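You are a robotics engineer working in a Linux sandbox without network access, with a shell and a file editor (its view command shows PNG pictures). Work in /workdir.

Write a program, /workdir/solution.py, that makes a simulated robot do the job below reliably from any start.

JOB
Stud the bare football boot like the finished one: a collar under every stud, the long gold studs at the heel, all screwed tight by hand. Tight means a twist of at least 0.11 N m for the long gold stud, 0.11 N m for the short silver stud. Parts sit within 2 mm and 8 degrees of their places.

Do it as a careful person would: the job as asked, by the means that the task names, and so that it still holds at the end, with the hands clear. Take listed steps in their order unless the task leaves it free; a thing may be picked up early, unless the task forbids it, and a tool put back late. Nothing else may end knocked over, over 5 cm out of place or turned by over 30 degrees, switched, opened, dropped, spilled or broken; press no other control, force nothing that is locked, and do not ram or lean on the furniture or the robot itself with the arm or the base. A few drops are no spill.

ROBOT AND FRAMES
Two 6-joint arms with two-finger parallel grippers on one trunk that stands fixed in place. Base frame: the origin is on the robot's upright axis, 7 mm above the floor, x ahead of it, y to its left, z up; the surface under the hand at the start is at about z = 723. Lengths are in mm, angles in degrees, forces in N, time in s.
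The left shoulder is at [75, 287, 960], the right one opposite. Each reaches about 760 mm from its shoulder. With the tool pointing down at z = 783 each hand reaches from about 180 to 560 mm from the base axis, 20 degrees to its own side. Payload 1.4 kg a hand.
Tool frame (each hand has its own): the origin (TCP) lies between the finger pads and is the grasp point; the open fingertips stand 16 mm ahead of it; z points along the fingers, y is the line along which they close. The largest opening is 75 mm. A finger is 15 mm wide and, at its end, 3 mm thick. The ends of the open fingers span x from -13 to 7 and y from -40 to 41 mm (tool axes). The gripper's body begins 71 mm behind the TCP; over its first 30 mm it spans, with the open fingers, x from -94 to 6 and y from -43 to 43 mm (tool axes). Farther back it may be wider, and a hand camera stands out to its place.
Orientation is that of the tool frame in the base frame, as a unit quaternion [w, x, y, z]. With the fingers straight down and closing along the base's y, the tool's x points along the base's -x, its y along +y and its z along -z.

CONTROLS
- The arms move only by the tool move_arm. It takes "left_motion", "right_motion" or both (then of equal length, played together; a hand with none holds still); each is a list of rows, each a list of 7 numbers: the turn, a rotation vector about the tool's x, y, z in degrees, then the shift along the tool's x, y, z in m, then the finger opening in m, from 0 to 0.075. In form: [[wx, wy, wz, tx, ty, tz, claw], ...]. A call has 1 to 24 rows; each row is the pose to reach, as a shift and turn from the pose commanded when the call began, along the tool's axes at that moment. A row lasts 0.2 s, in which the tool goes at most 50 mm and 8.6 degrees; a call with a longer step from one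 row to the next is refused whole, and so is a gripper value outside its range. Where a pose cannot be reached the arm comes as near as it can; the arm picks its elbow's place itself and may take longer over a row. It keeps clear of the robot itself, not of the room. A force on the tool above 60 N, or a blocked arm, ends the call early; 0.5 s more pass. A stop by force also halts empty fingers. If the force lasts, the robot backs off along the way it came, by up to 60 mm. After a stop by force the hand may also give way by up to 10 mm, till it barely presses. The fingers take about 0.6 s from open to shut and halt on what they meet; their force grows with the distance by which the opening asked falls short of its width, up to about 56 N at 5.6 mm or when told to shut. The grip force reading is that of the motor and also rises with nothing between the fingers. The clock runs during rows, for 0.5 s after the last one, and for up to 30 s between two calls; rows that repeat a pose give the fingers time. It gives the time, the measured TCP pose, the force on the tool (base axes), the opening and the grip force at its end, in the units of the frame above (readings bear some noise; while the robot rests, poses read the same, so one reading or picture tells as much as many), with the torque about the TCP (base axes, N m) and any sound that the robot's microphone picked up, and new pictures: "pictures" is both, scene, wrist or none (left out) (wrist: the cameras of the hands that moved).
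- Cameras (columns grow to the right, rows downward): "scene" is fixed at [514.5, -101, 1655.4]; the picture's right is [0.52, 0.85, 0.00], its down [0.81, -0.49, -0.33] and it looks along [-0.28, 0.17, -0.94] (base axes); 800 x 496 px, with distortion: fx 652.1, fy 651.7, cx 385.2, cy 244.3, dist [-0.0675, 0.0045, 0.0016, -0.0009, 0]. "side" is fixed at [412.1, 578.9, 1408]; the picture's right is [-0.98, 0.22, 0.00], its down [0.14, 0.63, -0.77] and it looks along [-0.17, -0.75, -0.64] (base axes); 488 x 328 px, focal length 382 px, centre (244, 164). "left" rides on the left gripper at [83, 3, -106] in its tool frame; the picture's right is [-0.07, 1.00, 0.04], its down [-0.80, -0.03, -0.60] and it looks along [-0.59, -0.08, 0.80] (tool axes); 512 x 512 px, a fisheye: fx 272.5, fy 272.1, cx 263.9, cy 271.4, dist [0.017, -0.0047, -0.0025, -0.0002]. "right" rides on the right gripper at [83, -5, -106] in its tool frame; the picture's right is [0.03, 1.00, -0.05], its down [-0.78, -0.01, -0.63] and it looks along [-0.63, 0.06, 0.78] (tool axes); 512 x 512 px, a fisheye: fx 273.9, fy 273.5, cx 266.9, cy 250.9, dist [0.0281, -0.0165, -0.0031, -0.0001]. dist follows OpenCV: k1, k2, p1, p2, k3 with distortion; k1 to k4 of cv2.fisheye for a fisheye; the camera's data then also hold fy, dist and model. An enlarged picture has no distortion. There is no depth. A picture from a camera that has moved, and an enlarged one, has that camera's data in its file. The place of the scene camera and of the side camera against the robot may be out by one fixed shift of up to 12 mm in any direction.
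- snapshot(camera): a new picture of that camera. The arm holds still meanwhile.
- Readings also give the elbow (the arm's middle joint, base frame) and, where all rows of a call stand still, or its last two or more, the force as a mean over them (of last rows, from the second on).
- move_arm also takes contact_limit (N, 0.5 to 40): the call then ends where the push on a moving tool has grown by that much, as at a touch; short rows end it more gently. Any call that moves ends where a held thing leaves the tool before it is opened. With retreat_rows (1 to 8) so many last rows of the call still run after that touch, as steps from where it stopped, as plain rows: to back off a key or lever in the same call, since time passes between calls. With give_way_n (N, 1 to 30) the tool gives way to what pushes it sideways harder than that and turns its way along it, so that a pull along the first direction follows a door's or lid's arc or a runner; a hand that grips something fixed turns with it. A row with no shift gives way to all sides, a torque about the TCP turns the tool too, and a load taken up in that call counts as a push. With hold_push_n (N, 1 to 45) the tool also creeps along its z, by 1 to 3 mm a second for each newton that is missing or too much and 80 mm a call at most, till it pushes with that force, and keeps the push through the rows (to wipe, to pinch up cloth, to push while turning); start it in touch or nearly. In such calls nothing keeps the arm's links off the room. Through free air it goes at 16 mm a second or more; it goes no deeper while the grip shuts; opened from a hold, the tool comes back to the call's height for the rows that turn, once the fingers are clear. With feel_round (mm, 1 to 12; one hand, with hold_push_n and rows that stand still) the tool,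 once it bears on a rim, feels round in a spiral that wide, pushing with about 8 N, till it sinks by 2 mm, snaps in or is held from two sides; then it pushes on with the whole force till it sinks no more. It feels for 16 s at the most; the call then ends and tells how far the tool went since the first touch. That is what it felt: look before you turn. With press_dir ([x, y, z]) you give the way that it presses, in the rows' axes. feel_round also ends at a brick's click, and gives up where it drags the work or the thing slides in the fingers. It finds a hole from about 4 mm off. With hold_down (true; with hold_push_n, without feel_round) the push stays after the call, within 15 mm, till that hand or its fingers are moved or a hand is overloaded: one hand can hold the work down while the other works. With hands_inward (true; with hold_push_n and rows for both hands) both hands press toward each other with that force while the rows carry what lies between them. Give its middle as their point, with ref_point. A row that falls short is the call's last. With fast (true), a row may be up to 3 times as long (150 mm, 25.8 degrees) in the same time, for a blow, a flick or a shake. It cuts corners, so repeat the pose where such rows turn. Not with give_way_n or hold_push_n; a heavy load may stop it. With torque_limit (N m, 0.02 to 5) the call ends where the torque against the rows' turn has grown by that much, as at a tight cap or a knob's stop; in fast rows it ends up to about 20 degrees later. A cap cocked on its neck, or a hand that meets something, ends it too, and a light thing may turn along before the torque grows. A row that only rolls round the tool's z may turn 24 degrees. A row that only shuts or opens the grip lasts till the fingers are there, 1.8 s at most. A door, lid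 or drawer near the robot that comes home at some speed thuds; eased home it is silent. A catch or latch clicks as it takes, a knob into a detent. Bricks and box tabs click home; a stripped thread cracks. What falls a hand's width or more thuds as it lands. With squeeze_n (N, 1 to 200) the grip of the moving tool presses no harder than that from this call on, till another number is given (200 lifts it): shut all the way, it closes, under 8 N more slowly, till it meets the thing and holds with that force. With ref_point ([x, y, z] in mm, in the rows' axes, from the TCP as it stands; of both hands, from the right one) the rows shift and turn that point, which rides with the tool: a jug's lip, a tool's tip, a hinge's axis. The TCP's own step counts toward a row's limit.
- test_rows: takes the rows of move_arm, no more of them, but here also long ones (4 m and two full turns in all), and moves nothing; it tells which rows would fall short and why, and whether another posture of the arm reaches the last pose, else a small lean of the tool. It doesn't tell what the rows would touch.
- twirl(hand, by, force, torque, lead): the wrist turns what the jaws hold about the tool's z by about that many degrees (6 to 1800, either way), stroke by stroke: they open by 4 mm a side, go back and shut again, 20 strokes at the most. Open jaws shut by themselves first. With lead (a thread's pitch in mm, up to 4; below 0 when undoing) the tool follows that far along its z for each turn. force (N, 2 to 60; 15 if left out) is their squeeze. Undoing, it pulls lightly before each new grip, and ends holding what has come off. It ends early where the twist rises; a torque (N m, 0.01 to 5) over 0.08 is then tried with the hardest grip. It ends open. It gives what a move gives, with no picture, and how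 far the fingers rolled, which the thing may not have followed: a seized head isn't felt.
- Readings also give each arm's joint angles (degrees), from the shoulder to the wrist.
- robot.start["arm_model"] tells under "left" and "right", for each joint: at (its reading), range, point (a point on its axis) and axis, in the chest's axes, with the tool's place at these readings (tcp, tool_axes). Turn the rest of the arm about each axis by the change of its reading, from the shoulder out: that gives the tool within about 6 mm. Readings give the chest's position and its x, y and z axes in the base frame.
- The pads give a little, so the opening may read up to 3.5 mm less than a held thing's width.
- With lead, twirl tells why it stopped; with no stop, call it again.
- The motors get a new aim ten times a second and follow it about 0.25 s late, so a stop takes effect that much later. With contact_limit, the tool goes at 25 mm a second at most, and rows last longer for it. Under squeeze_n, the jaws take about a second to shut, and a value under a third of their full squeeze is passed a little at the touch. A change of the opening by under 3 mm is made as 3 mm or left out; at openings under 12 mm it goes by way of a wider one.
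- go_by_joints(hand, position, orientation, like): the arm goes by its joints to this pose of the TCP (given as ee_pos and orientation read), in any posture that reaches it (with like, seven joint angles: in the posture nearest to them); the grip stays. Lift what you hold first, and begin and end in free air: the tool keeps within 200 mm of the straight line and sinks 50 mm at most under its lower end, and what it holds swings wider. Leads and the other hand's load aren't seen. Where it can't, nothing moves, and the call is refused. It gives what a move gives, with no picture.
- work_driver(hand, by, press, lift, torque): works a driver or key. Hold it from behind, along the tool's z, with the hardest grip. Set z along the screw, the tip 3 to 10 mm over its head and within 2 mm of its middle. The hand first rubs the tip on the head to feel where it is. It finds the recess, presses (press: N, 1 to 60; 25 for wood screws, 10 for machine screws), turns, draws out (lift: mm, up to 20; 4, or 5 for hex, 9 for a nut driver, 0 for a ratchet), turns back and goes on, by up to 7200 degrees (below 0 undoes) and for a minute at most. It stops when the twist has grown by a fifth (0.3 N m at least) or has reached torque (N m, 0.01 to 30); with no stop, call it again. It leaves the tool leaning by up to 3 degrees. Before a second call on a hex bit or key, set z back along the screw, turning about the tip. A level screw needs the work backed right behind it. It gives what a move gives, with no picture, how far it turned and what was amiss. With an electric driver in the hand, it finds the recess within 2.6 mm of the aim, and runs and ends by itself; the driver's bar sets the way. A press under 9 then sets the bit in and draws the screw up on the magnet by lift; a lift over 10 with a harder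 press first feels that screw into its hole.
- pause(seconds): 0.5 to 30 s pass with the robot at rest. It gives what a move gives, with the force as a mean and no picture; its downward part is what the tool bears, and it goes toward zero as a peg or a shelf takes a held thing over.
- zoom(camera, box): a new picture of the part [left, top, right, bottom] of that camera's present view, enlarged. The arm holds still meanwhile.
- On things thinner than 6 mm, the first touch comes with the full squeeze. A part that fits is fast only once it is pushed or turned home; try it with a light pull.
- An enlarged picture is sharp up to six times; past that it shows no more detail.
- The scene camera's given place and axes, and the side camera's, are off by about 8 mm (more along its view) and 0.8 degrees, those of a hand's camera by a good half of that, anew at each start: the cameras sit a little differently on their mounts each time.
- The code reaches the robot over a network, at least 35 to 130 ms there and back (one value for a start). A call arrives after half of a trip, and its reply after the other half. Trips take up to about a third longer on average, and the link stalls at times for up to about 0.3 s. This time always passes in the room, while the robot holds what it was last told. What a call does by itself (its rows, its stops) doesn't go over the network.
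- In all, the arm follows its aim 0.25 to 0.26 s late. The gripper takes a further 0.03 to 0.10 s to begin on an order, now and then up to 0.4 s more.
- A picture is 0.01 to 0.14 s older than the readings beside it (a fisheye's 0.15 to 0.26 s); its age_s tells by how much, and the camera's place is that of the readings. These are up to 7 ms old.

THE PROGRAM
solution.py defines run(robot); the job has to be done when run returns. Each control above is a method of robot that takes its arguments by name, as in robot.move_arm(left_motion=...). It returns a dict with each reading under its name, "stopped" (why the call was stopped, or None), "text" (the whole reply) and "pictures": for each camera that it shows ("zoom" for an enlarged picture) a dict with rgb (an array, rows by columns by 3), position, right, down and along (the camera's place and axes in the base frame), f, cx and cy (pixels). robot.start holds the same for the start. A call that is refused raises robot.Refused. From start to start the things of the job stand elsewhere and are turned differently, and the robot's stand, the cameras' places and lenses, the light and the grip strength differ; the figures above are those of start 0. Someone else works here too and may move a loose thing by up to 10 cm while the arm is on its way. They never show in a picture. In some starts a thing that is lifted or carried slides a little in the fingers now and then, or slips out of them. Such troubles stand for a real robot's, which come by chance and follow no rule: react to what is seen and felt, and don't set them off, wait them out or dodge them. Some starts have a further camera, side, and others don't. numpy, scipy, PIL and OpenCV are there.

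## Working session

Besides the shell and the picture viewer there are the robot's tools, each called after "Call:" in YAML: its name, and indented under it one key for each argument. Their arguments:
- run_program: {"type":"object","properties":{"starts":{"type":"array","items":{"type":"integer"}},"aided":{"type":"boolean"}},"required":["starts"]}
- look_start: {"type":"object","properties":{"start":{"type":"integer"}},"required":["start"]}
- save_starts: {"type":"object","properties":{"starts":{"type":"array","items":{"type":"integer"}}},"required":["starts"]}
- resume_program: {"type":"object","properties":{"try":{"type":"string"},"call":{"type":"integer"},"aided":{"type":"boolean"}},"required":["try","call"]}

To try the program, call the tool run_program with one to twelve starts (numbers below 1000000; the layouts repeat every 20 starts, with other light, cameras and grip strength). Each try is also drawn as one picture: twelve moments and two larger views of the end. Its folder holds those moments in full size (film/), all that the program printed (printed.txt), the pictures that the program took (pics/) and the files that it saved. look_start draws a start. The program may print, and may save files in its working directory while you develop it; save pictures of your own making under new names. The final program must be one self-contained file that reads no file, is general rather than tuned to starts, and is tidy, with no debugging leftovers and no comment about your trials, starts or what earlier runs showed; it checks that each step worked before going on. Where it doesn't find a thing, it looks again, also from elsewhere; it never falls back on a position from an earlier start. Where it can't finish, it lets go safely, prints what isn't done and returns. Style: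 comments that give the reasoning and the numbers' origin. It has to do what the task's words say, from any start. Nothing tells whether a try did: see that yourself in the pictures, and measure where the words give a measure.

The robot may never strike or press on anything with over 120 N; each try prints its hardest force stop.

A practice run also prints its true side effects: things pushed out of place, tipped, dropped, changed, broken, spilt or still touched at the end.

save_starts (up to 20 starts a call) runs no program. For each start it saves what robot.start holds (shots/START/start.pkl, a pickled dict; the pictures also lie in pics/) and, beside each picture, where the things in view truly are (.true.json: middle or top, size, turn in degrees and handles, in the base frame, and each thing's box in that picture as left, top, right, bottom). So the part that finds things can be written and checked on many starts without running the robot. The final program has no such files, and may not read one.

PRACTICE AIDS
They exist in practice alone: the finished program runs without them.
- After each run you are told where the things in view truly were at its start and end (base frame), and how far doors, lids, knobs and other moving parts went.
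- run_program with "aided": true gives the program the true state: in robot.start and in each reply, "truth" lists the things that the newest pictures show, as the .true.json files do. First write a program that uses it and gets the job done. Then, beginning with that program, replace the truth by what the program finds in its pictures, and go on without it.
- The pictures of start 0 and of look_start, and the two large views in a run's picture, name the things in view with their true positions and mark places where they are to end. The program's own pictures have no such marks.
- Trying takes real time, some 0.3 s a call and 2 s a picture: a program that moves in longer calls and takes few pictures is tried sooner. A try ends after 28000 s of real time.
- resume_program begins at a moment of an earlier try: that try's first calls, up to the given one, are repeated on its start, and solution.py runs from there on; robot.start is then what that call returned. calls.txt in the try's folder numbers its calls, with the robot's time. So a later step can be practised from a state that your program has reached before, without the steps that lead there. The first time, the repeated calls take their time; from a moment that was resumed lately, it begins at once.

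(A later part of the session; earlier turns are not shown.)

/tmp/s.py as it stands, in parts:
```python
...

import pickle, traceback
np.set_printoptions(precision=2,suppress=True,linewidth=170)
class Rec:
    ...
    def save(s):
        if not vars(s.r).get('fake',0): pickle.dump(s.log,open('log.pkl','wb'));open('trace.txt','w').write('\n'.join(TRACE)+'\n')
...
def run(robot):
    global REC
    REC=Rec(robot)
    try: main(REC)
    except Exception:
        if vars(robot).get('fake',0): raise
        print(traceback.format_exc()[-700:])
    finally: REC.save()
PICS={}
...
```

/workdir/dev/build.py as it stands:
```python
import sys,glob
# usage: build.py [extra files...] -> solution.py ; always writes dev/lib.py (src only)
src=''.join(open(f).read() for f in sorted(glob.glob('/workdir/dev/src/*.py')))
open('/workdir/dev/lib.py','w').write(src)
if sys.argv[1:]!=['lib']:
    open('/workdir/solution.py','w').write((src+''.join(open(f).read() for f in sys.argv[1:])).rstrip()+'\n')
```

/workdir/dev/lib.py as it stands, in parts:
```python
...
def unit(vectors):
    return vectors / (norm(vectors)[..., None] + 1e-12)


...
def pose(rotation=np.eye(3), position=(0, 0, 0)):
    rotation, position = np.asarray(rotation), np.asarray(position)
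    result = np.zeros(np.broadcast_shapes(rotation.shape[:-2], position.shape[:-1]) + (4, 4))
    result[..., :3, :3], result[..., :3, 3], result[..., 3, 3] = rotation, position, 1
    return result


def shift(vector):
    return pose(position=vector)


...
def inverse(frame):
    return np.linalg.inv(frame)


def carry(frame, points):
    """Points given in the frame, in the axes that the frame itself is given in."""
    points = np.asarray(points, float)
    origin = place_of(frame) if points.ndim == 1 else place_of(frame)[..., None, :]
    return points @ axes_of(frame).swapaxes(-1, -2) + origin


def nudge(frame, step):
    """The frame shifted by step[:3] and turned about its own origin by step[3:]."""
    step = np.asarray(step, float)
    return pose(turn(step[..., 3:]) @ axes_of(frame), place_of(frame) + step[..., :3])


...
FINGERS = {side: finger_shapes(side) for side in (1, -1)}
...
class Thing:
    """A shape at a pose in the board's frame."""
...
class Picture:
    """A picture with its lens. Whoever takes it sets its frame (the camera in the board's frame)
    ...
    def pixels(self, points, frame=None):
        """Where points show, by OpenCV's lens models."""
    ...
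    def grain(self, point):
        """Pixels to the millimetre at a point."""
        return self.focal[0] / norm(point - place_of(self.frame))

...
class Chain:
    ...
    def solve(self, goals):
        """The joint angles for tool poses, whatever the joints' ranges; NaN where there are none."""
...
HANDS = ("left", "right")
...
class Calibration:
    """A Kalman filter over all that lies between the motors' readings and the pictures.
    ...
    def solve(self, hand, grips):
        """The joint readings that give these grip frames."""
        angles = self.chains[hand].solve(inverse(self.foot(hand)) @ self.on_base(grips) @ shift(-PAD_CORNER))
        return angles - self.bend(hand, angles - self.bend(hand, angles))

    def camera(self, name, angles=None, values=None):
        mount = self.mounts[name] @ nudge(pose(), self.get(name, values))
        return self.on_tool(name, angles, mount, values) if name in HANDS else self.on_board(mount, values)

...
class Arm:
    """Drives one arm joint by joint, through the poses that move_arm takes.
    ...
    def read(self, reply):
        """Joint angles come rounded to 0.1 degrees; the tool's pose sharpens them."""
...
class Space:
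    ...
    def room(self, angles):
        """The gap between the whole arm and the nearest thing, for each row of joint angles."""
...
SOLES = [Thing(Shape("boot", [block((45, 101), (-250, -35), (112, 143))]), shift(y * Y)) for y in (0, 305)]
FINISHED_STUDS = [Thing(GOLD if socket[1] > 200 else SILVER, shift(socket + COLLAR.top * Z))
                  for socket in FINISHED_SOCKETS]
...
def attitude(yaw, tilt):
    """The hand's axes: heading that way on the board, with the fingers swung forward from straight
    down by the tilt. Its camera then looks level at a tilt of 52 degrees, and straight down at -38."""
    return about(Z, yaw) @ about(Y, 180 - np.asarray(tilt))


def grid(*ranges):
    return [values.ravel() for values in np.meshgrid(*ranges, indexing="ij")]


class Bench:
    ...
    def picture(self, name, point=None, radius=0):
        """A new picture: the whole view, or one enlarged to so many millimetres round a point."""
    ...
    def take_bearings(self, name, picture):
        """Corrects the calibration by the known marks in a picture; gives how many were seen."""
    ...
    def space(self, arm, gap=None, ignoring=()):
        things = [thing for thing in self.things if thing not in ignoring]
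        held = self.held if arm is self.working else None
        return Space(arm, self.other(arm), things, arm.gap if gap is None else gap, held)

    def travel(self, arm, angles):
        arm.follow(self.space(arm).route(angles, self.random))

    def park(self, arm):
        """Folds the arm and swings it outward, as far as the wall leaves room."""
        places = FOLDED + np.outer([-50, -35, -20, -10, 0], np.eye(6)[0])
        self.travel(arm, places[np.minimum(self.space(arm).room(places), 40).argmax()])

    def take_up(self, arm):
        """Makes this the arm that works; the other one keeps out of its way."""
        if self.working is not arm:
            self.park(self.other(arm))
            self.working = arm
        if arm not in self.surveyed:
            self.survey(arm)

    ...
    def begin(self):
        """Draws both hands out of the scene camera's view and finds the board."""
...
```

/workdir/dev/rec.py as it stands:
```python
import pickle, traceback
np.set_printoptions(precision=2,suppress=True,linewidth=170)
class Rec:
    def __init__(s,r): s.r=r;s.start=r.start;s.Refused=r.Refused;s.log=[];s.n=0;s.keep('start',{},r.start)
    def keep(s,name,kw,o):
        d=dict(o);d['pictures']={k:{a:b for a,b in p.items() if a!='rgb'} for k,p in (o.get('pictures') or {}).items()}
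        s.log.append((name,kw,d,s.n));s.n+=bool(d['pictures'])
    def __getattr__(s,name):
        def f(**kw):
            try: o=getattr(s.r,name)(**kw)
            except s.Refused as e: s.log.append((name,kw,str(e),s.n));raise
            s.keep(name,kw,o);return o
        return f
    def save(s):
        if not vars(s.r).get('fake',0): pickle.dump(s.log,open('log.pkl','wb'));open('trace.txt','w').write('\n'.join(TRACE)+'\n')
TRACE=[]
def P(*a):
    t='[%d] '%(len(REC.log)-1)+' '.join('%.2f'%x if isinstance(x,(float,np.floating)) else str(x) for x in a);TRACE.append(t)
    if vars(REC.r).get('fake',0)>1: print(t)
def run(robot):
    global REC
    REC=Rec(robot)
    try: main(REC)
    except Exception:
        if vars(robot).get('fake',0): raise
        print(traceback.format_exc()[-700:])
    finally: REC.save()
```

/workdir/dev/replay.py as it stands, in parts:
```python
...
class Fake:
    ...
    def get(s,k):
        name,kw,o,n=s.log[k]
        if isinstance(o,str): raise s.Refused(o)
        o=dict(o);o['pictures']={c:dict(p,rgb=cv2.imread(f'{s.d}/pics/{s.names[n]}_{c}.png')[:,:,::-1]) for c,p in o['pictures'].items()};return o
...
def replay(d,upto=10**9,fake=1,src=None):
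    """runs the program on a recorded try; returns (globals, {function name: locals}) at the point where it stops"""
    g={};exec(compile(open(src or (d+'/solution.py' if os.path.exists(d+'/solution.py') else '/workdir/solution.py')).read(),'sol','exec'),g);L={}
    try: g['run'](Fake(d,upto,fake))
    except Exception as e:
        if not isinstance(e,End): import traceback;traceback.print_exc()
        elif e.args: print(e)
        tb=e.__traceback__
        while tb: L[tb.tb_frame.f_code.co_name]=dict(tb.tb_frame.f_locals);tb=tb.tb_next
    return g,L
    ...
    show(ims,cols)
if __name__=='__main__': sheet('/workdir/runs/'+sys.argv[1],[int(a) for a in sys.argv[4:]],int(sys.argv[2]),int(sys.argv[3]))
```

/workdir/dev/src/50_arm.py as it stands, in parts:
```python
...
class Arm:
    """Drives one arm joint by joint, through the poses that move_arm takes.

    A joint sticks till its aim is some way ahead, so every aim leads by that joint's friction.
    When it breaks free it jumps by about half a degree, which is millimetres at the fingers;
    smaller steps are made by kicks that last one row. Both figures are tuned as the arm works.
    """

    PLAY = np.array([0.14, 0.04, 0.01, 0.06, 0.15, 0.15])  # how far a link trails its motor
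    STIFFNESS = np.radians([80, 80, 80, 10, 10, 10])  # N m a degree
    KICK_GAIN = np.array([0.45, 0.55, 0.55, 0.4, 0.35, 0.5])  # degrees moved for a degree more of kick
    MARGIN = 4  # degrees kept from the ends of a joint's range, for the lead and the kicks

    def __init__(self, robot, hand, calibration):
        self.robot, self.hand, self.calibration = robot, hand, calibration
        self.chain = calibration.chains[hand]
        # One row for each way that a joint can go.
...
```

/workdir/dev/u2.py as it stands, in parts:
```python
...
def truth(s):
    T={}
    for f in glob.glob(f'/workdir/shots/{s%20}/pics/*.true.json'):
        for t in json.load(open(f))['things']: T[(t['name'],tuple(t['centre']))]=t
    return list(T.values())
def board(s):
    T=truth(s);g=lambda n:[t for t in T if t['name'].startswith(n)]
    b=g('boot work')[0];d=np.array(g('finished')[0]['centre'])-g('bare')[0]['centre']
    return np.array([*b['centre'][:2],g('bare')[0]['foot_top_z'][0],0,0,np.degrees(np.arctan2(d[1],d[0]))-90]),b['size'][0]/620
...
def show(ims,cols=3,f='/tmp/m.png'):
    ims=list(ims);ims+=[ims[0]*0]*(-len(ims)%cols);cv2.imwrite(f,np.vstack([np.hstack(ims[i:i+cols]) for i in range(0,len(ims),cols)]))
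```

```bash
cd /workdir && grep -E "STUD|closed" runs/012_start2/trace.txt | paste -sd' ' | sed 's/\[[0-9]*\] STUD/\nSTUD/g' | cut -c1-110; grep fine runs/012_start2/trace.txt | awk 'NR<=60 && NR%2==0 || NR>60 && NR%3==0' | sed 's/  */ /g' | cut -c1-130
```

```text
[43] closed 15.94 24.70 [ 0.06  0.19  0.1   0.06 -0.04  0.02] [85] closed 11.13 22.40 [ 0.02 -0.   -0.11  0.02
STUD 0.41 0.79 [ 0.33  0.03  4.07  0.17  0.04 58.53] [122] closed 11.51 
STUD 0.42 0.78 [ 0.26  0.05  3.94 -0.12 -0.16 57.28] [134] closed 11.51 
STUD 0.41 0.79 [ 0.45  0.01  3.5  -0.24 -0.16 58.75] [144] closed 11.51 
STUD 0.39 0.80 [ 0.28  0.02  3.34 -0.31 -0.15 57.65] [155] closed 11.51 
STUD 0.39 0.74 [ 0.27  0.03  3.18 -0.13 -0.07 -2.51] [167] closed 11.51 
STUD 0.39 0.77 [ 0.35 -0.03  2.82 -0.25 -0.02 58.29] [180] closed 11.51 
STUD 0.39 0.73 [ 0.33  0.04  2.39 -0.11 -0.16 58.34] [190] closed 11.51 
STUD 0.41 0.74 [ 0.24  0.03  2.33 -0.19 -0.06 56.83] [203] closed 11.51 
STUD 0.41 0.73 [ 0.01  0.2   1.83 -0.29 -0.15 -0.81] [214] closed 11.51 
STUD 0.40 0.73 [ 0.2   0.12  1.88 -0.12 -0.03 -1.78] [225] closed 11.51 
STUD 0.39 0.71 [ 0.08  0.17  1.55 -0.07  0.11 -2.71] [235] closed 11.50 
STUD 0.41 0.72 [-0.06  0.28  1.39 -0.22 -0.21 -0.96] [246] closed 11.50 
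STUD 0.44 0.70 [ 0.22  0.08  0.98 -0.25 -0.21 -0.78] [258] closed 11.50 
STUD 0.39 0.70 [ 0.01  0.23  0.83 -0.2  -0.31 -1.47] [269] closed 11.50 
STUD 0.41 0.69 [ 0.13  0.15  0.59 -0.08  0.05 -1.21] [282] closed 11.50 
STUD 0.42 0.72 [ 0.38  0.07  0.2  -0.08 -0.16 -1.31] [294] closed 11.50 
STUD 0.40 0.71 [-0.62  0.52 -0.24 -0.18  0.1  -2.18] [338] closed 11.11 
STUD 0.40 0.72 [ 0.15  0.06 -0.53 -0.37 -0.13 -3.27] [379] closed 11.11 
STUD 0.45 0.73 [-0.28  0.29 -0.44 -0.21  0.09 53.45] [419] closed 11.50 
STUD 0.40 0.70 [ 0.04  0.17 -0.54 -0.55 -0.22 45.9 ] [459] closed 11.50
[296] fine 8 gap 11.50 lag [-0.76 1.1 0.16 0.27 -0.08 1.08] tw 0.85 [0.01, 0.04, 0.09] 10.30 []
[298] fine 16 gap 11.50 lag [-0.85 0.98 0.02 -0.05 -0.33 1.03] tw 0.32 [0.06, 0.04, 0.07] 10.40 []
[300] fine 24 gap 11.50 lag [-0.58 0.71 0.22 0.2 -0.31 1.06] tw 0.33 [-0.02, 0.06, 0.11] 10.00 []
[302] fine 32 gap 11.50 lag [-0.68 1.1 0.17 -0.04 -0.28 0.85] tw 0.10 [-0.01, 0.02, 0.08] 10.30 []
[304] fine 40 gap 11.50 lag [-0.73 0.95 0.01 -0. -0.43 0.91] tw -0.02 [-0.01, 0.08, 0.12] 10.30 []
[306] fine 48 gap 11.50 lag [-0.64 0.8 0.14 0.06 -0.42 1. ] tw 0.10 [-0.03, 0.11, 0.1] 10.40 []
[308] fine 56 gap 11.50 lag [-0.58 0.78 0.28 -0.17 -0.33 0.76] tw 0.03 [0.01, 0.07, 0.11] 10.30 []
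[310] fine 64 gap 11.50 lag [ 0.08 0.74 0.1 -0.16 -0.16 0.87] tw 0.20 [0.04, -0.16, 0.05] 10.90 []
[312] fine 72 gap 11.50 lag [ 0.15 0.87 0.28 -0.07 -0.16 0.96] tw 0.29 [0.04, -0.08, 0.09] 10.20 []
[314] fine 80 gap 11.50 lag [ 0.21 0.71 0.27 0.01 -0.16 0.93] tw 0.41 [0.01, -0.05, 0.1] 10.80 []
[316] fine 88 gap 11.50 lag [ 0.23 0.68 -0.14 -0.12 -0.16 0.86] tw 0.41 [0.05, -0.02, 0.1] 10.40 []
[318] fine 96 gap 11.50 lag [ 0.28 0.73 0.06 -0.14 -0.05 0.62] tw 0.22 [0.04, 0.02, 0.07] 10.50 []
[320] fine 104 gap 11.50 lag [ 0.37 0.65 -0.14 -0.14 0.02 0.86] tw 0.50 [0.04, 0.03, 0.08] 10.70 []
[322] fine 112 gap 11.50 lag [ 0.42 0.86 -0.09 -0.4 -0.01 1.05] tw 0.52 [0.07, -0.02, 0.08] 10.40 []
[324] fine 120 gap 11.50 lag [ 0.5 0.69 -0.16 -0.37 0.27 0.98] tw 0.28 [0.05, 0.08, 0.07] 10.70 []
[340] fine 8 gap 11.11 lag [-0.68 0.17 0.06 -0.14 -0.1 0.97] tw 0.91 [0.07, 0.02, 0.09] 20.10 []
[342] fine 16 gap 11.11 lag [-0.67 0.1 0.07 0.13 -0.4 0.92] tw 0.17 [0.0, 0.01, 0.11] 19.80 []
[344] fine 24 gap 11.11 lag [-0.81 0.2 0.06 -0.17 -0.29 0.93] tw 0.27 [0.04, 0.07, 0.08] 19.40 []
[346] fine 32 gap 11.11 lag [-0.81 0.39 0.12 -0.39 -0.15 0.91] tw 0.32 [0.02, 0.05, 0.1] 19.60 []
[348] fine 40 gap 11.11 lag [-0.81 0.44 0.09 -0.12 -0.2 0.92] tw 0.19 [0.03, 0.09, 0.11] 19.30 []
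[350] fine 48 gap 11.11 lag [-0.73 0.17 -0.05 -0.21 -0.32 1.02] tw 0.16 [-0.03, 0.07, 0.14] 19.30 []
[352] fine 56 gap 11.50 lag [-0.73 0.17 0.13 -0.43 -0.37 1.22] tw 0.21 [-0.04, 0.14, 0.19] 20.30 []
[354] fine 64 gap 11.50 lag [-0.19 0.26 0.18 -0.48 -0.37 1.63] tw 0.43 [0.05, -0.15, 0.26] 20.90 []
[356] fine 72 gap 11.80 lag [-0.15 0.08 -0.1 -0.61 -0.41 1.74] tw 0.54 [-0.02, -0.06, 0.29] 22.90 []
[358] fine 80 gap 12.49 lag [-0.08 0.48 0.07 -0.36 0.04 1.57] tw 0.53 [0.04, -0.07, 0.2] 22.60 []
[360] fine 88 gap 12.79 lag [-0.46 0.51 0.13 -0.6 -0.22 1.15] tw 0.36 [0.06, -0.08, 0.18] 24.30 []
[362] fine 96 gap 12.79 lag [-0.31 0.7 -0.08 -0.38 0.14 1.09] tw 0.32 [0.1, -0.04, 0.1] 23.70 []
[364] fine 104 gap 12.10 lag [ 0.23 0.51 -0.19 -0.06 -0.42 1.04] tw 1.25 [0.08, -0.01, 0.07] 21.60 []
[366] fine 112 gap 11.80 lag [ 0.56 0.66 -0.38 -0.24 -0.03 0.75] tw 0.44 [0.06, -0.02, 0.02] 19.70 []
[368] fine 120 gap 11.50 lag [ 0.33 0.51 -0.32 -0.35 0.18 1.06] tw 0.67 [0.07, 0.0, 0.1] 16.10 []
[382] fine 12 gap 11.80 lag [-0.74 0.43 0.64 -0.04 -0.54 1.43] tw 0.69 [0.04, 0.05, 0.22] 21.00 []
[385] fine 24 gap 12.49 lag [-0.45 0.97 0.42 0.05 -0.28 0.3 ] tw -0.25 [0.03, 0.1, 0.15] 21.50 []
[388] fine 36 gap 12.79 lag [-0.66 0.52 0.47 0.01 -0.39 1. ] tw 0.14 [0.05, 0.15, 0.15] 22.50 []
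[391] fine 48 gap 12.49 lag [-0.77 0.2 0.49 0. 0.02 0.65] tw 0.22 [0.05, 0.09, 0.07] 20.80 []
[394] fine 60 gap 11.50 lag [-0.39 0.33 0.53 0.26 0.1 0.65] tw 0.33 [-0.01, 0.07, 0.05] 15.50 []
[397] fine 72 gap 11.50 lag [ 0.21 0.71 0.34 -0.28 -0.27 1.59] tw 0.52 [0.06, -0.05, 0.28] 21.30 []
[400] fine 84 gap 12.49 lag [ 0.26 0.47 0.24 -0.24 -0.36 1.43] tw 0.71 [0.07, -0.09, 0.21] 22.40 []
[403] fine 96 gap 12.79 lag [ 1.02 0.37 0.26 -0.42 -0.53 0.8 ] tw 0.51 [0.09, -0.05, 0.15] 24.00 []
[406] fine 108 gap 12.49 lag [ 0.59 0.35 0.23 -0.04 -0.21 1.04] tw 1.13 [0.05, -0.01, 0.11] 22.90 []
[409] fine 120 gap 11.50 lag [ 1.16 -0.31 0.03 -0.16 -0.25 0.73] tw 1.08 [0.11, 0.04, 0.03] 17.80 []
[422] fine 12 gap 11.50 lag [-0.55 1.4 0.64 0.2 -0.57 1.97] tw 1.16 [0.0, 0.1, 0.31] 30.80 []
[425] fine 24 gap 12.10 lag [-0.49 1.1 0.33 -0.2 -0.59 1.94] tw 0.82 [0.02, 0.1, 0.29] 34.70 []
[428] fine 36 gap 12.49 lag [-0.84 0.76 0.33 -0.08 -0.77 1.46] tw 0.03 [0.01, 0.08, 0.22] 33.30 []
[431] fine 48 gap 12.49 lag [-1.16 0.14 0.32 0.06 -0.1 1.03] tw 0.28 [0.01, 0.13, 0.1] 33.00 []
[434] fine 60 gap 11.80 lag [-1.06 0.18 0.28 0.21 0.15 0.56] tw 0.25 [0.09, 0.1, 0.05] 28.50 []
[437] fine 72 gap 11.11 lag [-0.42 0.44 0.25 -0.35 -0.3 1.26] tw 0.35 [0.01, 0.02, 0.2] 30.10 []
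[440] fine 84 gap 11.80 lag [-0.38 0.42 0.13 -0.8 -0.04 2.22] tw 0.71 [0.03, -0.03, 0.34] 33.60 []
[443] fine 96 gap 12.49 lag [ 0.05 0.48 0.04 -0.47 -0.12 1.27] tw 0.59 [0.06, -0.01, 0.22] 33.50 []
[446] fine 108 gap 12.49 lag [ 0.55 0.54 -0.08 -0.39 0.17 1.37] tw 0.69 [0.13, -0.02, 0.14] 33.50 []
[449] fine 120 gap 12.10 lag [ 0.57 0.3 -0.15 -0.08 -0.06 0.78] tw 0.89 [0.08, -0.01, 0.02] 30.30 []
[462] fine 12 gap 10.81 lag [-0.92 -0.21 -0.06 0.15 -0.54 1.38] tw 0.45 [0.09, 0.08, 0.28] 52.20 []
[465] fine 24 gap 11.11 lag [-0.89 -0.16 -0.36 -0.28 -0.99 2.25] tw 0.56 [-0.01, 0.0, 0.48] 52.10 []
[468] fine 36 gap 11.50 lag [-1.13 -0.42 -0.28 -0.62 -0.98 2.69] tw 0.63 [-0.03, 0.07, 0.48] 52.40 []
[471] fine 48 gap 12.10 lag [-1.12 -0.01 -0.35 -0.58 -0.53 2.32] tw 0.58 [-0.08, 0.08, 0.36] 52.20 []
[474] fine 60 gap 12.49 lag [-0.75 0.23 -0.25 -0.25 -0.3 1.67] tw 0.48 [-0.06, 0.12, 0.2] 51.80 []
[477] fine 72 gap 11.80 lag [ 0.11 0.76 -0.26 -0.09 -0.06 0.79] tw 0.22 [0.09, -0.09, 0.04] 52.30 []
[480] fine 84 gap 10.81 lag [ 0.63 0.79 -0.33 -0.04 -0.11 0.88] tw 0.36 [0.1, -0.05, 0.14] 51.80 []
[483] fine 96 gap 11.50 lag [ 0.32 0.65 -0.32 -0.95 0.14 2.3 ] tw 0.78 [0.12, 0.02, 0.44] 51.00 []
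[486] fine 108 gap 12.10 lag [-0.07 0.76 -0.4 -1.02 0.45 2.27] tw 0.79 [0.08, -0.02, 0.4] 51.70 []
[489] fine 120 gap 12.49 lag [-0.21 0.98 -0.6 -0.3 0.32 1.79] tw 1.51 [0.07, 0.03, 0.23] 51.70 []
```

```bash
cd /workdir && cat > dev/t5.py <<'E'
from replay import *
import lib
from scipy.optimize import least_squares
def collect(d):
    src=open(d+'/solution.py').read().replace("import pickle, traceback","OBS=[]\n_ol=Calibration.learn_marks\n_oi=Arm.__init__\nARMS={}\ndef _i(s,*a):\n    _oi(s,*a);ARMS[s.hand]=s\nArm.__init__=_i\ndef _l(s,name,angles,picture,points,pixels,errors):\n    _ol(s,name,angles,picture,points,pixels,errors)\n    if name in HANDS: a=ARMS[name];OBS.append((len(REC.log)-1,name,angles+a.PLAY*a.sides,a.sides.copy(),picture,points,pixels,errors,a.chain.solve(a.aim),a.width))\nCalibration.learn_marks=_l\nimport pickle, traceback",1).replace("finally: REC.save()","finally: pass")
    open('/tmp/s.py','w').write(src);g,L=replay(d,src='/tmp/s.py');return g['OBS'],g['ARMS']['right'].calibration
if __name__=='__main__':
    O=[]
    for r in sys.argv[1:]:
        o,cal=collect('/workdir/runs/'+r);O+=[x for x in o if len(x[5])>=4 and x[7].max()<1 and x[1]=='right' and (x[9]>13 or x[0]<105)]
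    print(len(O));h='right'
    idx=np.concatenate([cal.index[k] for k in ('board','scale',h,(h,'foot'),(h,'zero'),(h,'sag'))]);v0=cal.values.copy();v0[cal.index[h,'slack']]=0;pm,ps=cal.prior[0][idx],np.sqrt(np.diag(cal.prior[1]))[idx]
    for mode in ('none','sides','torque','both'):
        def f(x):
            v=v0.copy();v[idx]=x[:len(idx)];p=x[len(idx):];out=[(x[:len(idx)]-pm)/ps,p/1]
            for k,_,m,s,pic,pts,px,er,aim,w in O:
                q=m-(p[:6]*s if mode in('sides','both') else 0)-(p[6:]*np.clip((aim-m),-1,1) if mode in('torque','both') else 0)
                out.append(((pic.pixels(pts,cal.camera(h,q,v))-px)/pic.grain(pts)[:,None]/.3/np.sqrt(len(pts)/3)).ravel())
            return np.concatenate(out)
        r=least_squares(f,np.r_[v0[idx],np.zeros(12)],loss='soft_l1',x_scale=np.r_[ps,np.ones(12)*.1],max_nfev=8);sd=np.sqrt(np.diag(np.linalg.inv(r.jac.T@r.jac)))
        print(mode,round(r.cost),r.x[6]*100,r.x[-12:],sd[-12:])
    print(np.array([(o[8]-o[2])*o[3] for o in O]).mean(0),np.array([(o[8]-o[2])*o[3] for o in O]).std(0))
E
time dev/py dev/t5.py 009_start2 011_start2 012_start2
```

```text
97
none 1228 100.64736526878606 [0. 0. 0. 0. 0. 0. 0. 0. 0. 0. 0. 0.] [1. 1. 1. 1. 1. 1. 1. 1. 1. 1. 1. 1.]
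sides 1030 100.62423337387054 [ 0.08  0.01 -0.02  0.01  0.03  0.02  0.    0.    0.    0.    0.    0.  ] [0.   0.01 0.   0.   0.01 0.01 1.   1.   1.   1.   1.   1.  ]
torque 1146 100.6537015167542 [-0.   -0.   -0.   -0.   -0.   -0.    0.29  0.11  0.02  0.01  0.08 -0.12] [1.   1.   1.   1.   1.   1.   0.03 0.02 0.01 0.02 0.02 0.03]
both 991 100.6545528295946 [ 0.09 -0.01 -0.03 -0.    0.02  0.03 -0.03  0.11  0.08  0.05  0.05 -0.11] [0.01 0.01 0.01 0.01 0.01 0.01 0.03 0.02 0.02 0.02 0.03 0.04]
[0.08 0.14 0.27 0.25 0.28 0.17] [0.14 0.23 0.29 0.26 0.22 0.23]Traceback (most recent call last):
  File "/workdir/dev/replay.py", line 21, in replay
    try: g['run'](Fake(d,upto,fake))
         ~~~~~~~~^^^^^^^^^^^^^^^^^^^
  File "sol", line 1198, in run
  File "sol", line 1257, in main
  File "sol", line 1216, in pick
  File "sol", line 1083, in travel
  File "sol", line 763, in follow
  File "sol", line 730, in send
Setback: the right arm fell short of its aim

real	0m57.386s
user	0m56.033s
sys	0m0.992s
```

```bash
cd /workdir && sed -i 's/PLAY = np.array(\[0.14, 0.04, 0.01, 0.06, 0.15, 0.15\])/PLAY = np.array([0.08, 0.01, 0.0, 0.01, 0.03, 0.02])/' dev/src/50_arm.py && cat > dev/e8.py <<'E'
def main(robot):
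    b=Bench(robot);b.begin();arm=b.arms['right'];b.take_up(arm);b.calibration.lessons=None;b.park(arm);out=[]
    def keep(name,p,pt): out.append((len(REC.log)-1,name,p.frame,pt,[(a.grip,a.gap) for a in b.arms.values()]))
    p=b.picture('scene');P(b.take_bearings('scene',p));keep('scene',p,None)
    for x,y in zip(*grid([-150,-30.],[-340,-210,-80,50.])):
        pt=np.array([x,y,0]);keep('scene',b.picture('scene',pt,95),pt)
    for y in (-260,-120):
        places=b.random.uniform([-220,y-100,60],[0,y+100,160],(600,3));G=pose(attitude(b.random.uniform(-60,60,600),b.random.uniform(-20,30,600)),places)
        q=arm.solve(G,4);q=q[b.space(arm).room(q)>25];C=b.calibration.camera('right',q);pt=np.array([10,y,0]);k=(unit(carry(inverse(C),pt))@unit(np.array([0,-.45,1]))).argmax()
        b.travel(arm,q[k]);p=b.picture('right');P(b.take_bearings('right',p));keep('right',p,None)
        for x in (-130,0):
            pt=np.array([x,y,0]);keep('right',b.picture('right',pt,95),pt)
    pickle.dump((out,b.calibration.values),open('keep.pkl','wb'))
E
python3 dev/build.py dev/rec.py dev/e8.py
```

```text
(no output)
```

Call:
run_program:
  starts: [3,4,6,12,13,18]
  aided: true

```text
start 3: the program ran to its end; ended at 80 s after 62 calls; force stops 0; side effects: none; picture: runs/013_start3/film.png
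truly, at the start (base frame, mm): stud collar middle [380.0, 53.0, 748.0], turned -99.0 degrees; stud collar middle [371.0, 1.0, 748.0], turned -99.0 degrees; stud collar middle [363.0, -52.0, 748.0], turned -99.0 degrees; stud collar middle [432.0, 44.0, 748.0], turned -99.0 degrees; stud collar middle [423.0, -8.0, 748.0], turned -99.0 degrees; stud collar middle [415.0, -60.0, 748.0], turned -99.0 degrees; long gold stud middle [421.0, -145.0, 744.0], turned 75.0 degrees; long gold stud middle [304.0, -318.0, 744.0], turned 35.0 degrees; short silver stud middle [296.0, -42.0, 735.0], turned 156.0 degrees; short silver stud middle [360.0, -213.0, 751.0], turned -99.0 degrees; short silver stud middle [332.0, -248.0, 749.0], turned 176.0 degrees; short silver stud middle [298.0, -392.0, 735.0], turned -131.0 degrees; bare football boot middle [512.0, -236.0, 814.0], turned -99.0 degrees; boot work board middle [463.0, -82.0, 739.0], turned -99.0 degrees; finished football boot middle [559.0, 63.0, 825.0], turned -99.0 degrees
truly, at the end (base frame, mm): stud collar middle [380.0, 53.0, 748.0], turned -99.0 degrees; stud collar middle [371.0, 1.0, 748.0], turned -99.0 degrees; stud collar middle [363.0, -52.0, 748.0], turned -99.0 degrees; stud collar middle [432.0, 44.0, 748.0], turned -99.0 degrees; stud collar middle [423.0, -8.0, 748.0], turned -99.0 degrees; stud collar middle [415.0, -60.0, 748.0], turned -99.0 degrees; long gold stud middle [421.0, -145.0, 744.0], turned 75.0 degrees; long gold stud middle [304.0, -318.0, 744.0], turned 35.0 degrees; short silver stud middle [296.0, -42.0, 735.0], turned 156.0 degrees; short silver stud middle [360.0, -213.0, 751.0], turned -99.0 degrees; short silver stud middle [332.0, -248.0, 749.0], turned 176.0 degrees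; short silver stud middle [298.0, -392.0, 735.0], turned -131.0 degrees; bare football boot middle [512.0, -236.0, 814.0], turned -99.0 degrees; boot work board middle [463.0, -82.0, 739.0], turned -99.0 degrees; finished football boot middle [559.0, 63.0, 825.0], turned -99.0 degrees

start 4: the program ran to its end; ended at 57 s after 48 calls; force stops 0; side effects: none; picture: runs/013_start4/film.png
truly, at the start (base frame, mm): stud collar middle [398.0, 39.0, 742.0], turned -99.0 degrees; stud collar middle [390.0, -11.0, 742.0], turned -99.0 degrees; stud collar middle [383.0, -62.0, 742.0], turned -99.0 degrees; stud collar middle [449.0, 32.0, 742.0], turned -99.0 degrees; stud collar middle [441.0, -19.0, 742.0], turned -144.0 degrees; stud collar middle [433.0, -70.0, 742.0], turned -99.0 degrees; long gold stud middle [447.0, -182.0, 738.0], turned -9.0 degrees; long gold stud middle [395.0, -296.0, 738.0], turned -15.0 degrees; short silver stud middle [328.0, -146.0, 732.0], turned -90.0 degrees; short silver stud middle [412.0, -260.0, 738.0], turned -125.0 degrees; short silver stud middle [341.0, -273.0, 738.0], turned 155.0 degrees; short silver stud middle [421.0, -380.0, 738.0], turned 111.0 degrees; bare football boot middle [529.0, -240.0, 807.0], turned -99.0 degrees; boot work board middle [480.0, -91.0, 734.0], turned -99.0 degrees; finished football boot middle [572.0, 51.0, 818.0], turned -99.0 degrees
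truly, at the end (base frame, mm): stud collar middle [398.0, 39.0, 742.0], turned -99.0 degrees; stud collar middle [390.0, -11.0, 742.0], turned -99.0 degrees; stud collar middle [383.0, -62.0, 742.0], turned -99.0 degrees; stud collar middle [449.0, 32.0, 742.0], turned -99.0 degrees; stud collar middle [441.0, -19.0, 742.0], turned -144.0 degrees; stud collar middle [433.0, -70.0, 742.0], turned -99.0 degrees; long gold stud middle [447.0, -182.0, 738.0], turned -9.0 degrees; long gold stud middle [395.0, -296.0, 738.0], turned -15.0 degrees; short silver stud middle [328.0, -146.0, 732.0], turned -90.0 degrees; short silver stud middle [412.0, -260.0, 738.0], turned -125.0 degrees; short silver stud middle [341.0, -273.0, 738.0], turned 155.0 degrees; short silver stud middle [421.0, -380.0, 738.0], turned 111.0 degrees; bare football boot middle [529.0, -240.0, 807.0], turned -99.0 degrees; boot work board middle [480.0, -91.0, 734.0], turned -99.0 degrees; finished football boot middle [572.0, 51.0, 818.0], turned -99.0 degrees

start 6: the program ran to its end; ended at 64 s after 49 calls; force stops 0; side effects: none; picture: runs/013_start6/film.png
truly, at the start (base frame, mm): stud collar middle [422.0, 165.0, 746.0], turned -81.0 degrees; stud collar middle [431.0, 111.0, 746.0], turned -81.0 degrees; stud collar middle [439.0, 57.0, 746.0], turned -81.0 degrees; stud collar middle [476.0, 174.0, 746.0], turned -81.0 degrees; stud collar middle [484.0, 120.0, 746.0], turned -81.0 degrees; stud collar middle [493.0, 66.0, 746.0], turned -81.0 degrees; long gold stud middle [513.0, -22.0, 741.0], turned 36.0 degrees; long gold stud middle [586.0, -248.0, 741.0], turned -124.0 degrees; short silver stud middle [378.0, 61.0, 732.0], turned 61.0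 degrees; short silver stud middle [525.0, -104.0, 741.0], turned -163.0 degrees; short silver stud middle [539.0, -155.0, 741.0], turned 140.0 degrees; short silver stud middle [548.0, -261.0, 741.0], turned -68.0 degrees; finished football boot middle [595.0, 234.0, 826.0], turned -81.0 degrees; boot work board middle [548.0, 60.0, 737.0], turned -81.0 degrees; bare football boot middle [645.0, -75.0, 814.0], turned -81.0 degrees
truly, at the end (base frame, mm): stud collar middle [422.0, 165.0, 746.0], turned -81.0 degrees; stud collar middle [431.0, 111.0, 746.0], turned -81.0 degrees; stud collar middle [439.0, 57.0, 746.0], turned -81.0 degrees; stud collar middle [476.0, 174.0, 746.0], turned -81.0 degrees; stud collar middle [484.0, 120.0, 746.0], turned -81.0 degrees; stud collar middle [493.0, 66.0, 746.0], turned -81.0 degrees; long gold stud middle [513.0, -22.0, 741.0], turned 36.0 degrees; long gold stud middle [586.0, -248.0, 741.0], turned -124.0 degrees; short silver stud middle [378.0, 61.0, 732.0], turned 61.0 degrees; short silver stud middle [525.0, -104.0, 741.0], turned -163.0 degrees; short silver stud middle [539.0, -155.0, 741.0], turned 140.0 degrees; short silver stud middle [548.0, -261.0, 741.0], turned -68.0 degrees; bare football boot middle [645.0, -75.0, 814.0], turned -81.0 degrees; boot work board middle [548.0, 60.0, 737.0], turned -81.0 degrees; finished football boot middle [595.0, 234.0, 826.0], turned -81.0 degrees

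start 12: the program ran to its end; ended at 56 s after 48 calls; force stops 0; side effects: none; picture: runs/013_start12/film.png
truly, at the start (base frame, mm): stud collar middle [380.0, 282.0, 750.0], turned -81.0 degrees; stud collar middle [388.0, 229.0, 750.0], turned -81.0 degrees; stud collar middle [397.0, 176.0, 750.0], turned -81.0 degrees; stud collar middle [433.0, 290.0, 750.0], turned -81.0 degrees; stud collar middle [441.0, 237.0, 750.0], turned -81.0 degrees; stud collar middle [449.0, 185.0, 750.0], turned -81.0 degrees; long gold stud middle [394.0, 92.0, 746.0], turned -6.0 degrees; long gold stud middle [425.0, -105.0, 746.0], turned 90.0 degrees; short silver stud middle [355.0, 36.0, 738.0], turned 10.0 degrees; short silver stud middle [418.0, 17.0, 751.0], turned 173.0 degrees; short silver stud middle [488.0, 15.0, 746.0], turned -50.0 degrees; short silver stud middle [506.0, -135.0, 746.0], turned -126.0 degrees; finished football boot middle [549.0, 347.0, 828.0], turned -81.0 degrees; boot work board middle [502.0, 178.0, 742.0], turned -81.0 degrees; bare football boot middle [597.0, 46.0, 818.0], turned -81.0 degrees
truly, at the end (base frame, mm): stud collar middle [380.0, 282.0, 750.0], turned -81.0 degrees; stud collar middle [388.0, 229.0, 750.0], turned -81.0 degrees; stud collar middle [397.0, 176.0, 750.0], turned -81.0 degrees; stud collar middle [433.0, 290.0, 750.0], turned -81.0 degrees; stud collar middle [441.0, 237.0, 750.0], turned -81.0 degrees; stud collar middle [449.0, 185.0, 750.0], turned -81.0 degrees; long gold stud middle [394.0, 92.0, 746.0], turned -6.0 degrees; long gold stud middle [425.0, -105.0, 746.0], turned 90.0 degrees; short silver stud middle [355.0, 36.0, 738.0], turned 10.0 degrees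; short silver stud middle [418.0, 17.0, 751.0], turned 173.0 degrees; short silver stud middle [488.0, 15.0, 746.0], turned -50.0 degrees; short silver stud middle [506.0, -135.0, 746.0], turned -126.0 degrees; bare football boot middle [597.0, 46.0, 818.0], turned -81.0 degrees; boot work board middle [502.0, 178.0, 742.0], turned -81.0 degrees; finished football boot middle [549.0, 347.0, 828.0], turned -81.0 degrees

start 13: the program ran to its end; ended at 74 s after 58 calls; force stops 0; side effects: none; picture: runs/013_start13/film.png
truly, at the start (base frame, mm): stud collar middle [424.0, 139.0, 751.0], turned -85.0 degrees; stud collar middle [429.0, 88.0, 751.0], turned -85.0 degrees; stud collar middle [434.0, 38.0, 751.0], turned -85.0 degrees; stud collar middle [475.0, 144.0, 751.0], turned -85.0 degrees; stud collar middle [480.0, 93.0, 751.0], turned -85.0 degrees; stud collar middle [484.0, 42.0, 751.0], turned -85.0 degrees; long gold stud middle [532.0, -35.0, 747.0], turned -141.0 degrees; long gold stud middle [436.0, -188.0, 747.0], turned 85.0 degrees; short silver stud middle [387.0, -133.0, 738.0], turned -141.0 degrees; short silver stud middle [495.0, -124.0, 747.0], turned -85.0 degrees; short silver stud middle [450.0, -165.0, 752.0], turned -130.0 degrees; short silver stud middle [440.0, -223.0, 747.0], turned -7.0 degrees; finished football boot middle [590.0, 192.0, 825.0], turned -85.0 degrees; bare football boot middle [617.0, -99.0, 815.0], turned -85.0 degrees; boot work board middle [535.0, 33.0, 743.0], turned -85.0 degrees
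truly, at the end (base frame, mm): stud collar middle [424.0, 139.0, 751.0], turned -85.0 degrees; stud collar middle [429.0, 88.0, 751.0], turned -85.0 degrees; stud collar middle [434.0, 38.0, 751.0], turned -85.0 degrees; stud collar middle [475.0, 144.0, 751.0], turned -85.0 degrees; stud collar middle [480.0, 93.0, 751.0], turned -85.0 degrees; stud collar middle [484.0, 42.0, 751.0], turned -85.0 degrees; long gold stud middle [532.0, -35.0, 747.0], turned -141.0 degrees; long gold stud middle [436.0, -188.0, 747.0], turned 85.0 degrees; short silver stud middle [387.0, -133.0, 738.0], turned -141.0 degrees; short silver stud middle [495.0, -124.0, 747.0], turned -85.0 degrees; short silver stud middle [450.0, -165.0, 752.0], turned -130.0 degrees; short silver stud middle [440.0, -223.0, 747.0], turned -7.0 degrees; bare football boot middle [617.0, -99.0, 815.0], turned -85.0 degrees; boot work board middle [535.0, 33.0, 743.0], turned -85.0 degrees; finished football boot middle [590.0, 192.0, 825.0], turned -85.0 degrees

start 18: the program ran to its end; ended at 66 s after 52 calls; force stops 0; side effects: none; picture: runs/013_start18/film.png
truly, at the start (base frame, mm): stud collar middle [380.0, 116.0, 749.0], turned -87.0 degrees; stud collar middle [383.0, 64.0, 749.0], turned -87.0 degrees; stud collar middle [386.0, 12.0, 749.0], turned -87.0 degrees; stud collar middle [432.0, 118.0, 749.0], turned -87.0 degrees; stud collar middle [435.0, 67.0, 749.0], turned -87.0 degrees; stud collar middle [437.0, 15.0, 749.0], turned -87.0 degrees; long gold stud middle [319.0, -84.0, 736.0], turned 15.0 degrees; long gold stud middle [420.0, -231.0, 755.0], turned 115.0 degrees; short silver stud middle [404.0, -13.0, 745.0], turned 143.0 degrees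; short silver stud middle [416.0, -144.0, 753.0], turned 104.0 degrees; short silver stud middle [363.0, -178.0, 745.0], turned 165.0 degrees; short silver stud middle [508.0, -272.0, 745.0], turned 128.0 degrees; finished football boot middle [551.0, 162.0, 825.0], turned -87.0 degrees; bare football boot middle [566.0, -134.0, 814.0], turned -87.0 degrees; boot work board middle [488.0, 3.0, 741.0], turned -87.0 degrees
truly, at the end (base frame, mm): stud collar middle [380.0, 116.0, 749.0], turned -87.0 degrees; stud collar middle [383.0, 64.0, 749.0], turned -87.0 degrees; stud collar middle [386.0, 12.0, 749.0], turned -87.0 degrees; stud collar middle [432.0, 118.0, 749.0], turned -87.0 degrees; stud collar middle [435.0, 67.0, 749.0], turned -87.0 degrees; stud collar middle [437.0, 15.0, 749.0], turned -87.0 degrees; long gold stud middle [319.0, -84.0, 736.0], turned 15.0 degrees; long gold stud middle [420.0, -231.0, 755.0], turned 115.0 degrees; short silver stud middle [404.0, -13.0, 745.0], turned 143.0 degrees; short silver stud middle [416.0, -144.0, 753.0], turned 104.0 degrees; short silver stud middle [363.0, -178.0, 745.0], turned 165.0 degrees; short silver stud middle [508.0, -272.0, 745.0], turned 128.0 degrees; bare football boot middle [566.0, -134.0, 814.0], turned -87.0 degrees; boot work board middle [488.0, 3.0, 741.0], turned -87.0 degrees; finished football boot middle [551.0, 162.0, 825.0], turned -87.0 degrees
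```

```bash
cd /workdir && cat > dev/t6.py <<'E'
from replay import *
def load(s):
    d=f'/workdir/runs/013_start{s}';out,vals=pickle.load(open(d+'/keep.pkl','rb'));F=Fake(d);cal=Calibration(F.start);cal.values=vals;pics=[]
    for k,name,frame,pt,grips in out:
        p=Picture(list(F.get(k)['pictures'].values())[0]);p.frame=frame;p.name=name;p.pt=pt;p.k=k
        p.screens=SOLES+FINISHED_STUDS+[Thing(sh[0],g@shift(sd*gap/2*Y)) for g,gap in grips for sd,sh in FINGERS.items()];pics.append(p)
    B,sc=board(s);Bi=inverse(nudge(pose(),B));T=[(t['name'],carry(Bi,t['centre'])/sc,t['tilt']) for t in truth(s) if t['name'].endswith('stud')]
    return pics,T,cal
if __name__=='__main__':
    ims=[]
    for s in (3,4,6,12,13,18):
        pics,T,cal=load(s);print(s,cal.scale,board(s)[1],open(f'/workdir/runs/013_start{s}/trace.txt').read().split('\n'),[t[2] for t in T])
        for i in (2,5): ims.append(cv2.resize(np.uint8(pics[i].rgb[:,:,::-1]),(500,310),interpolation=cv2.INTER_AREA))
    show(ims,3)
E
dev/py dev/t6.py
```

```text
3 0.992921214489191 0.9903225806451613 ['[45] 21', '[55] 16', '[60] 10', ''] [90, 90, 90, 0, 0, 90]
4 0.9648688963535815 0.964516129032258 ['[32] 23', '[42] 11', '[46] 11', ''] [90, 90, 110, 90, 90, 90]
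6 1.0244446973721197 1.0258064516129033 ['[32] 22', '[43] 18', '[47] 17', ''] [90, 90, 90, 90, 90, 90]
12 1.001744194895971 1.0 ['[32] 24', '[42] 8', '[46] 21', ''] [90, 90, 90, 0, 90, 90]
13 0.958473337029166 0.9564516129032258 ['[41] 24', '[52] 9', '[56] 10', ''] [90, 90, 90, 90, 0, 90]
18 0.9743339031346332 0.9741935483870968 ['[36] 24', '[46] 22', '[50] 14', ''] [90, 0, 90, 0, 90, 90]
```

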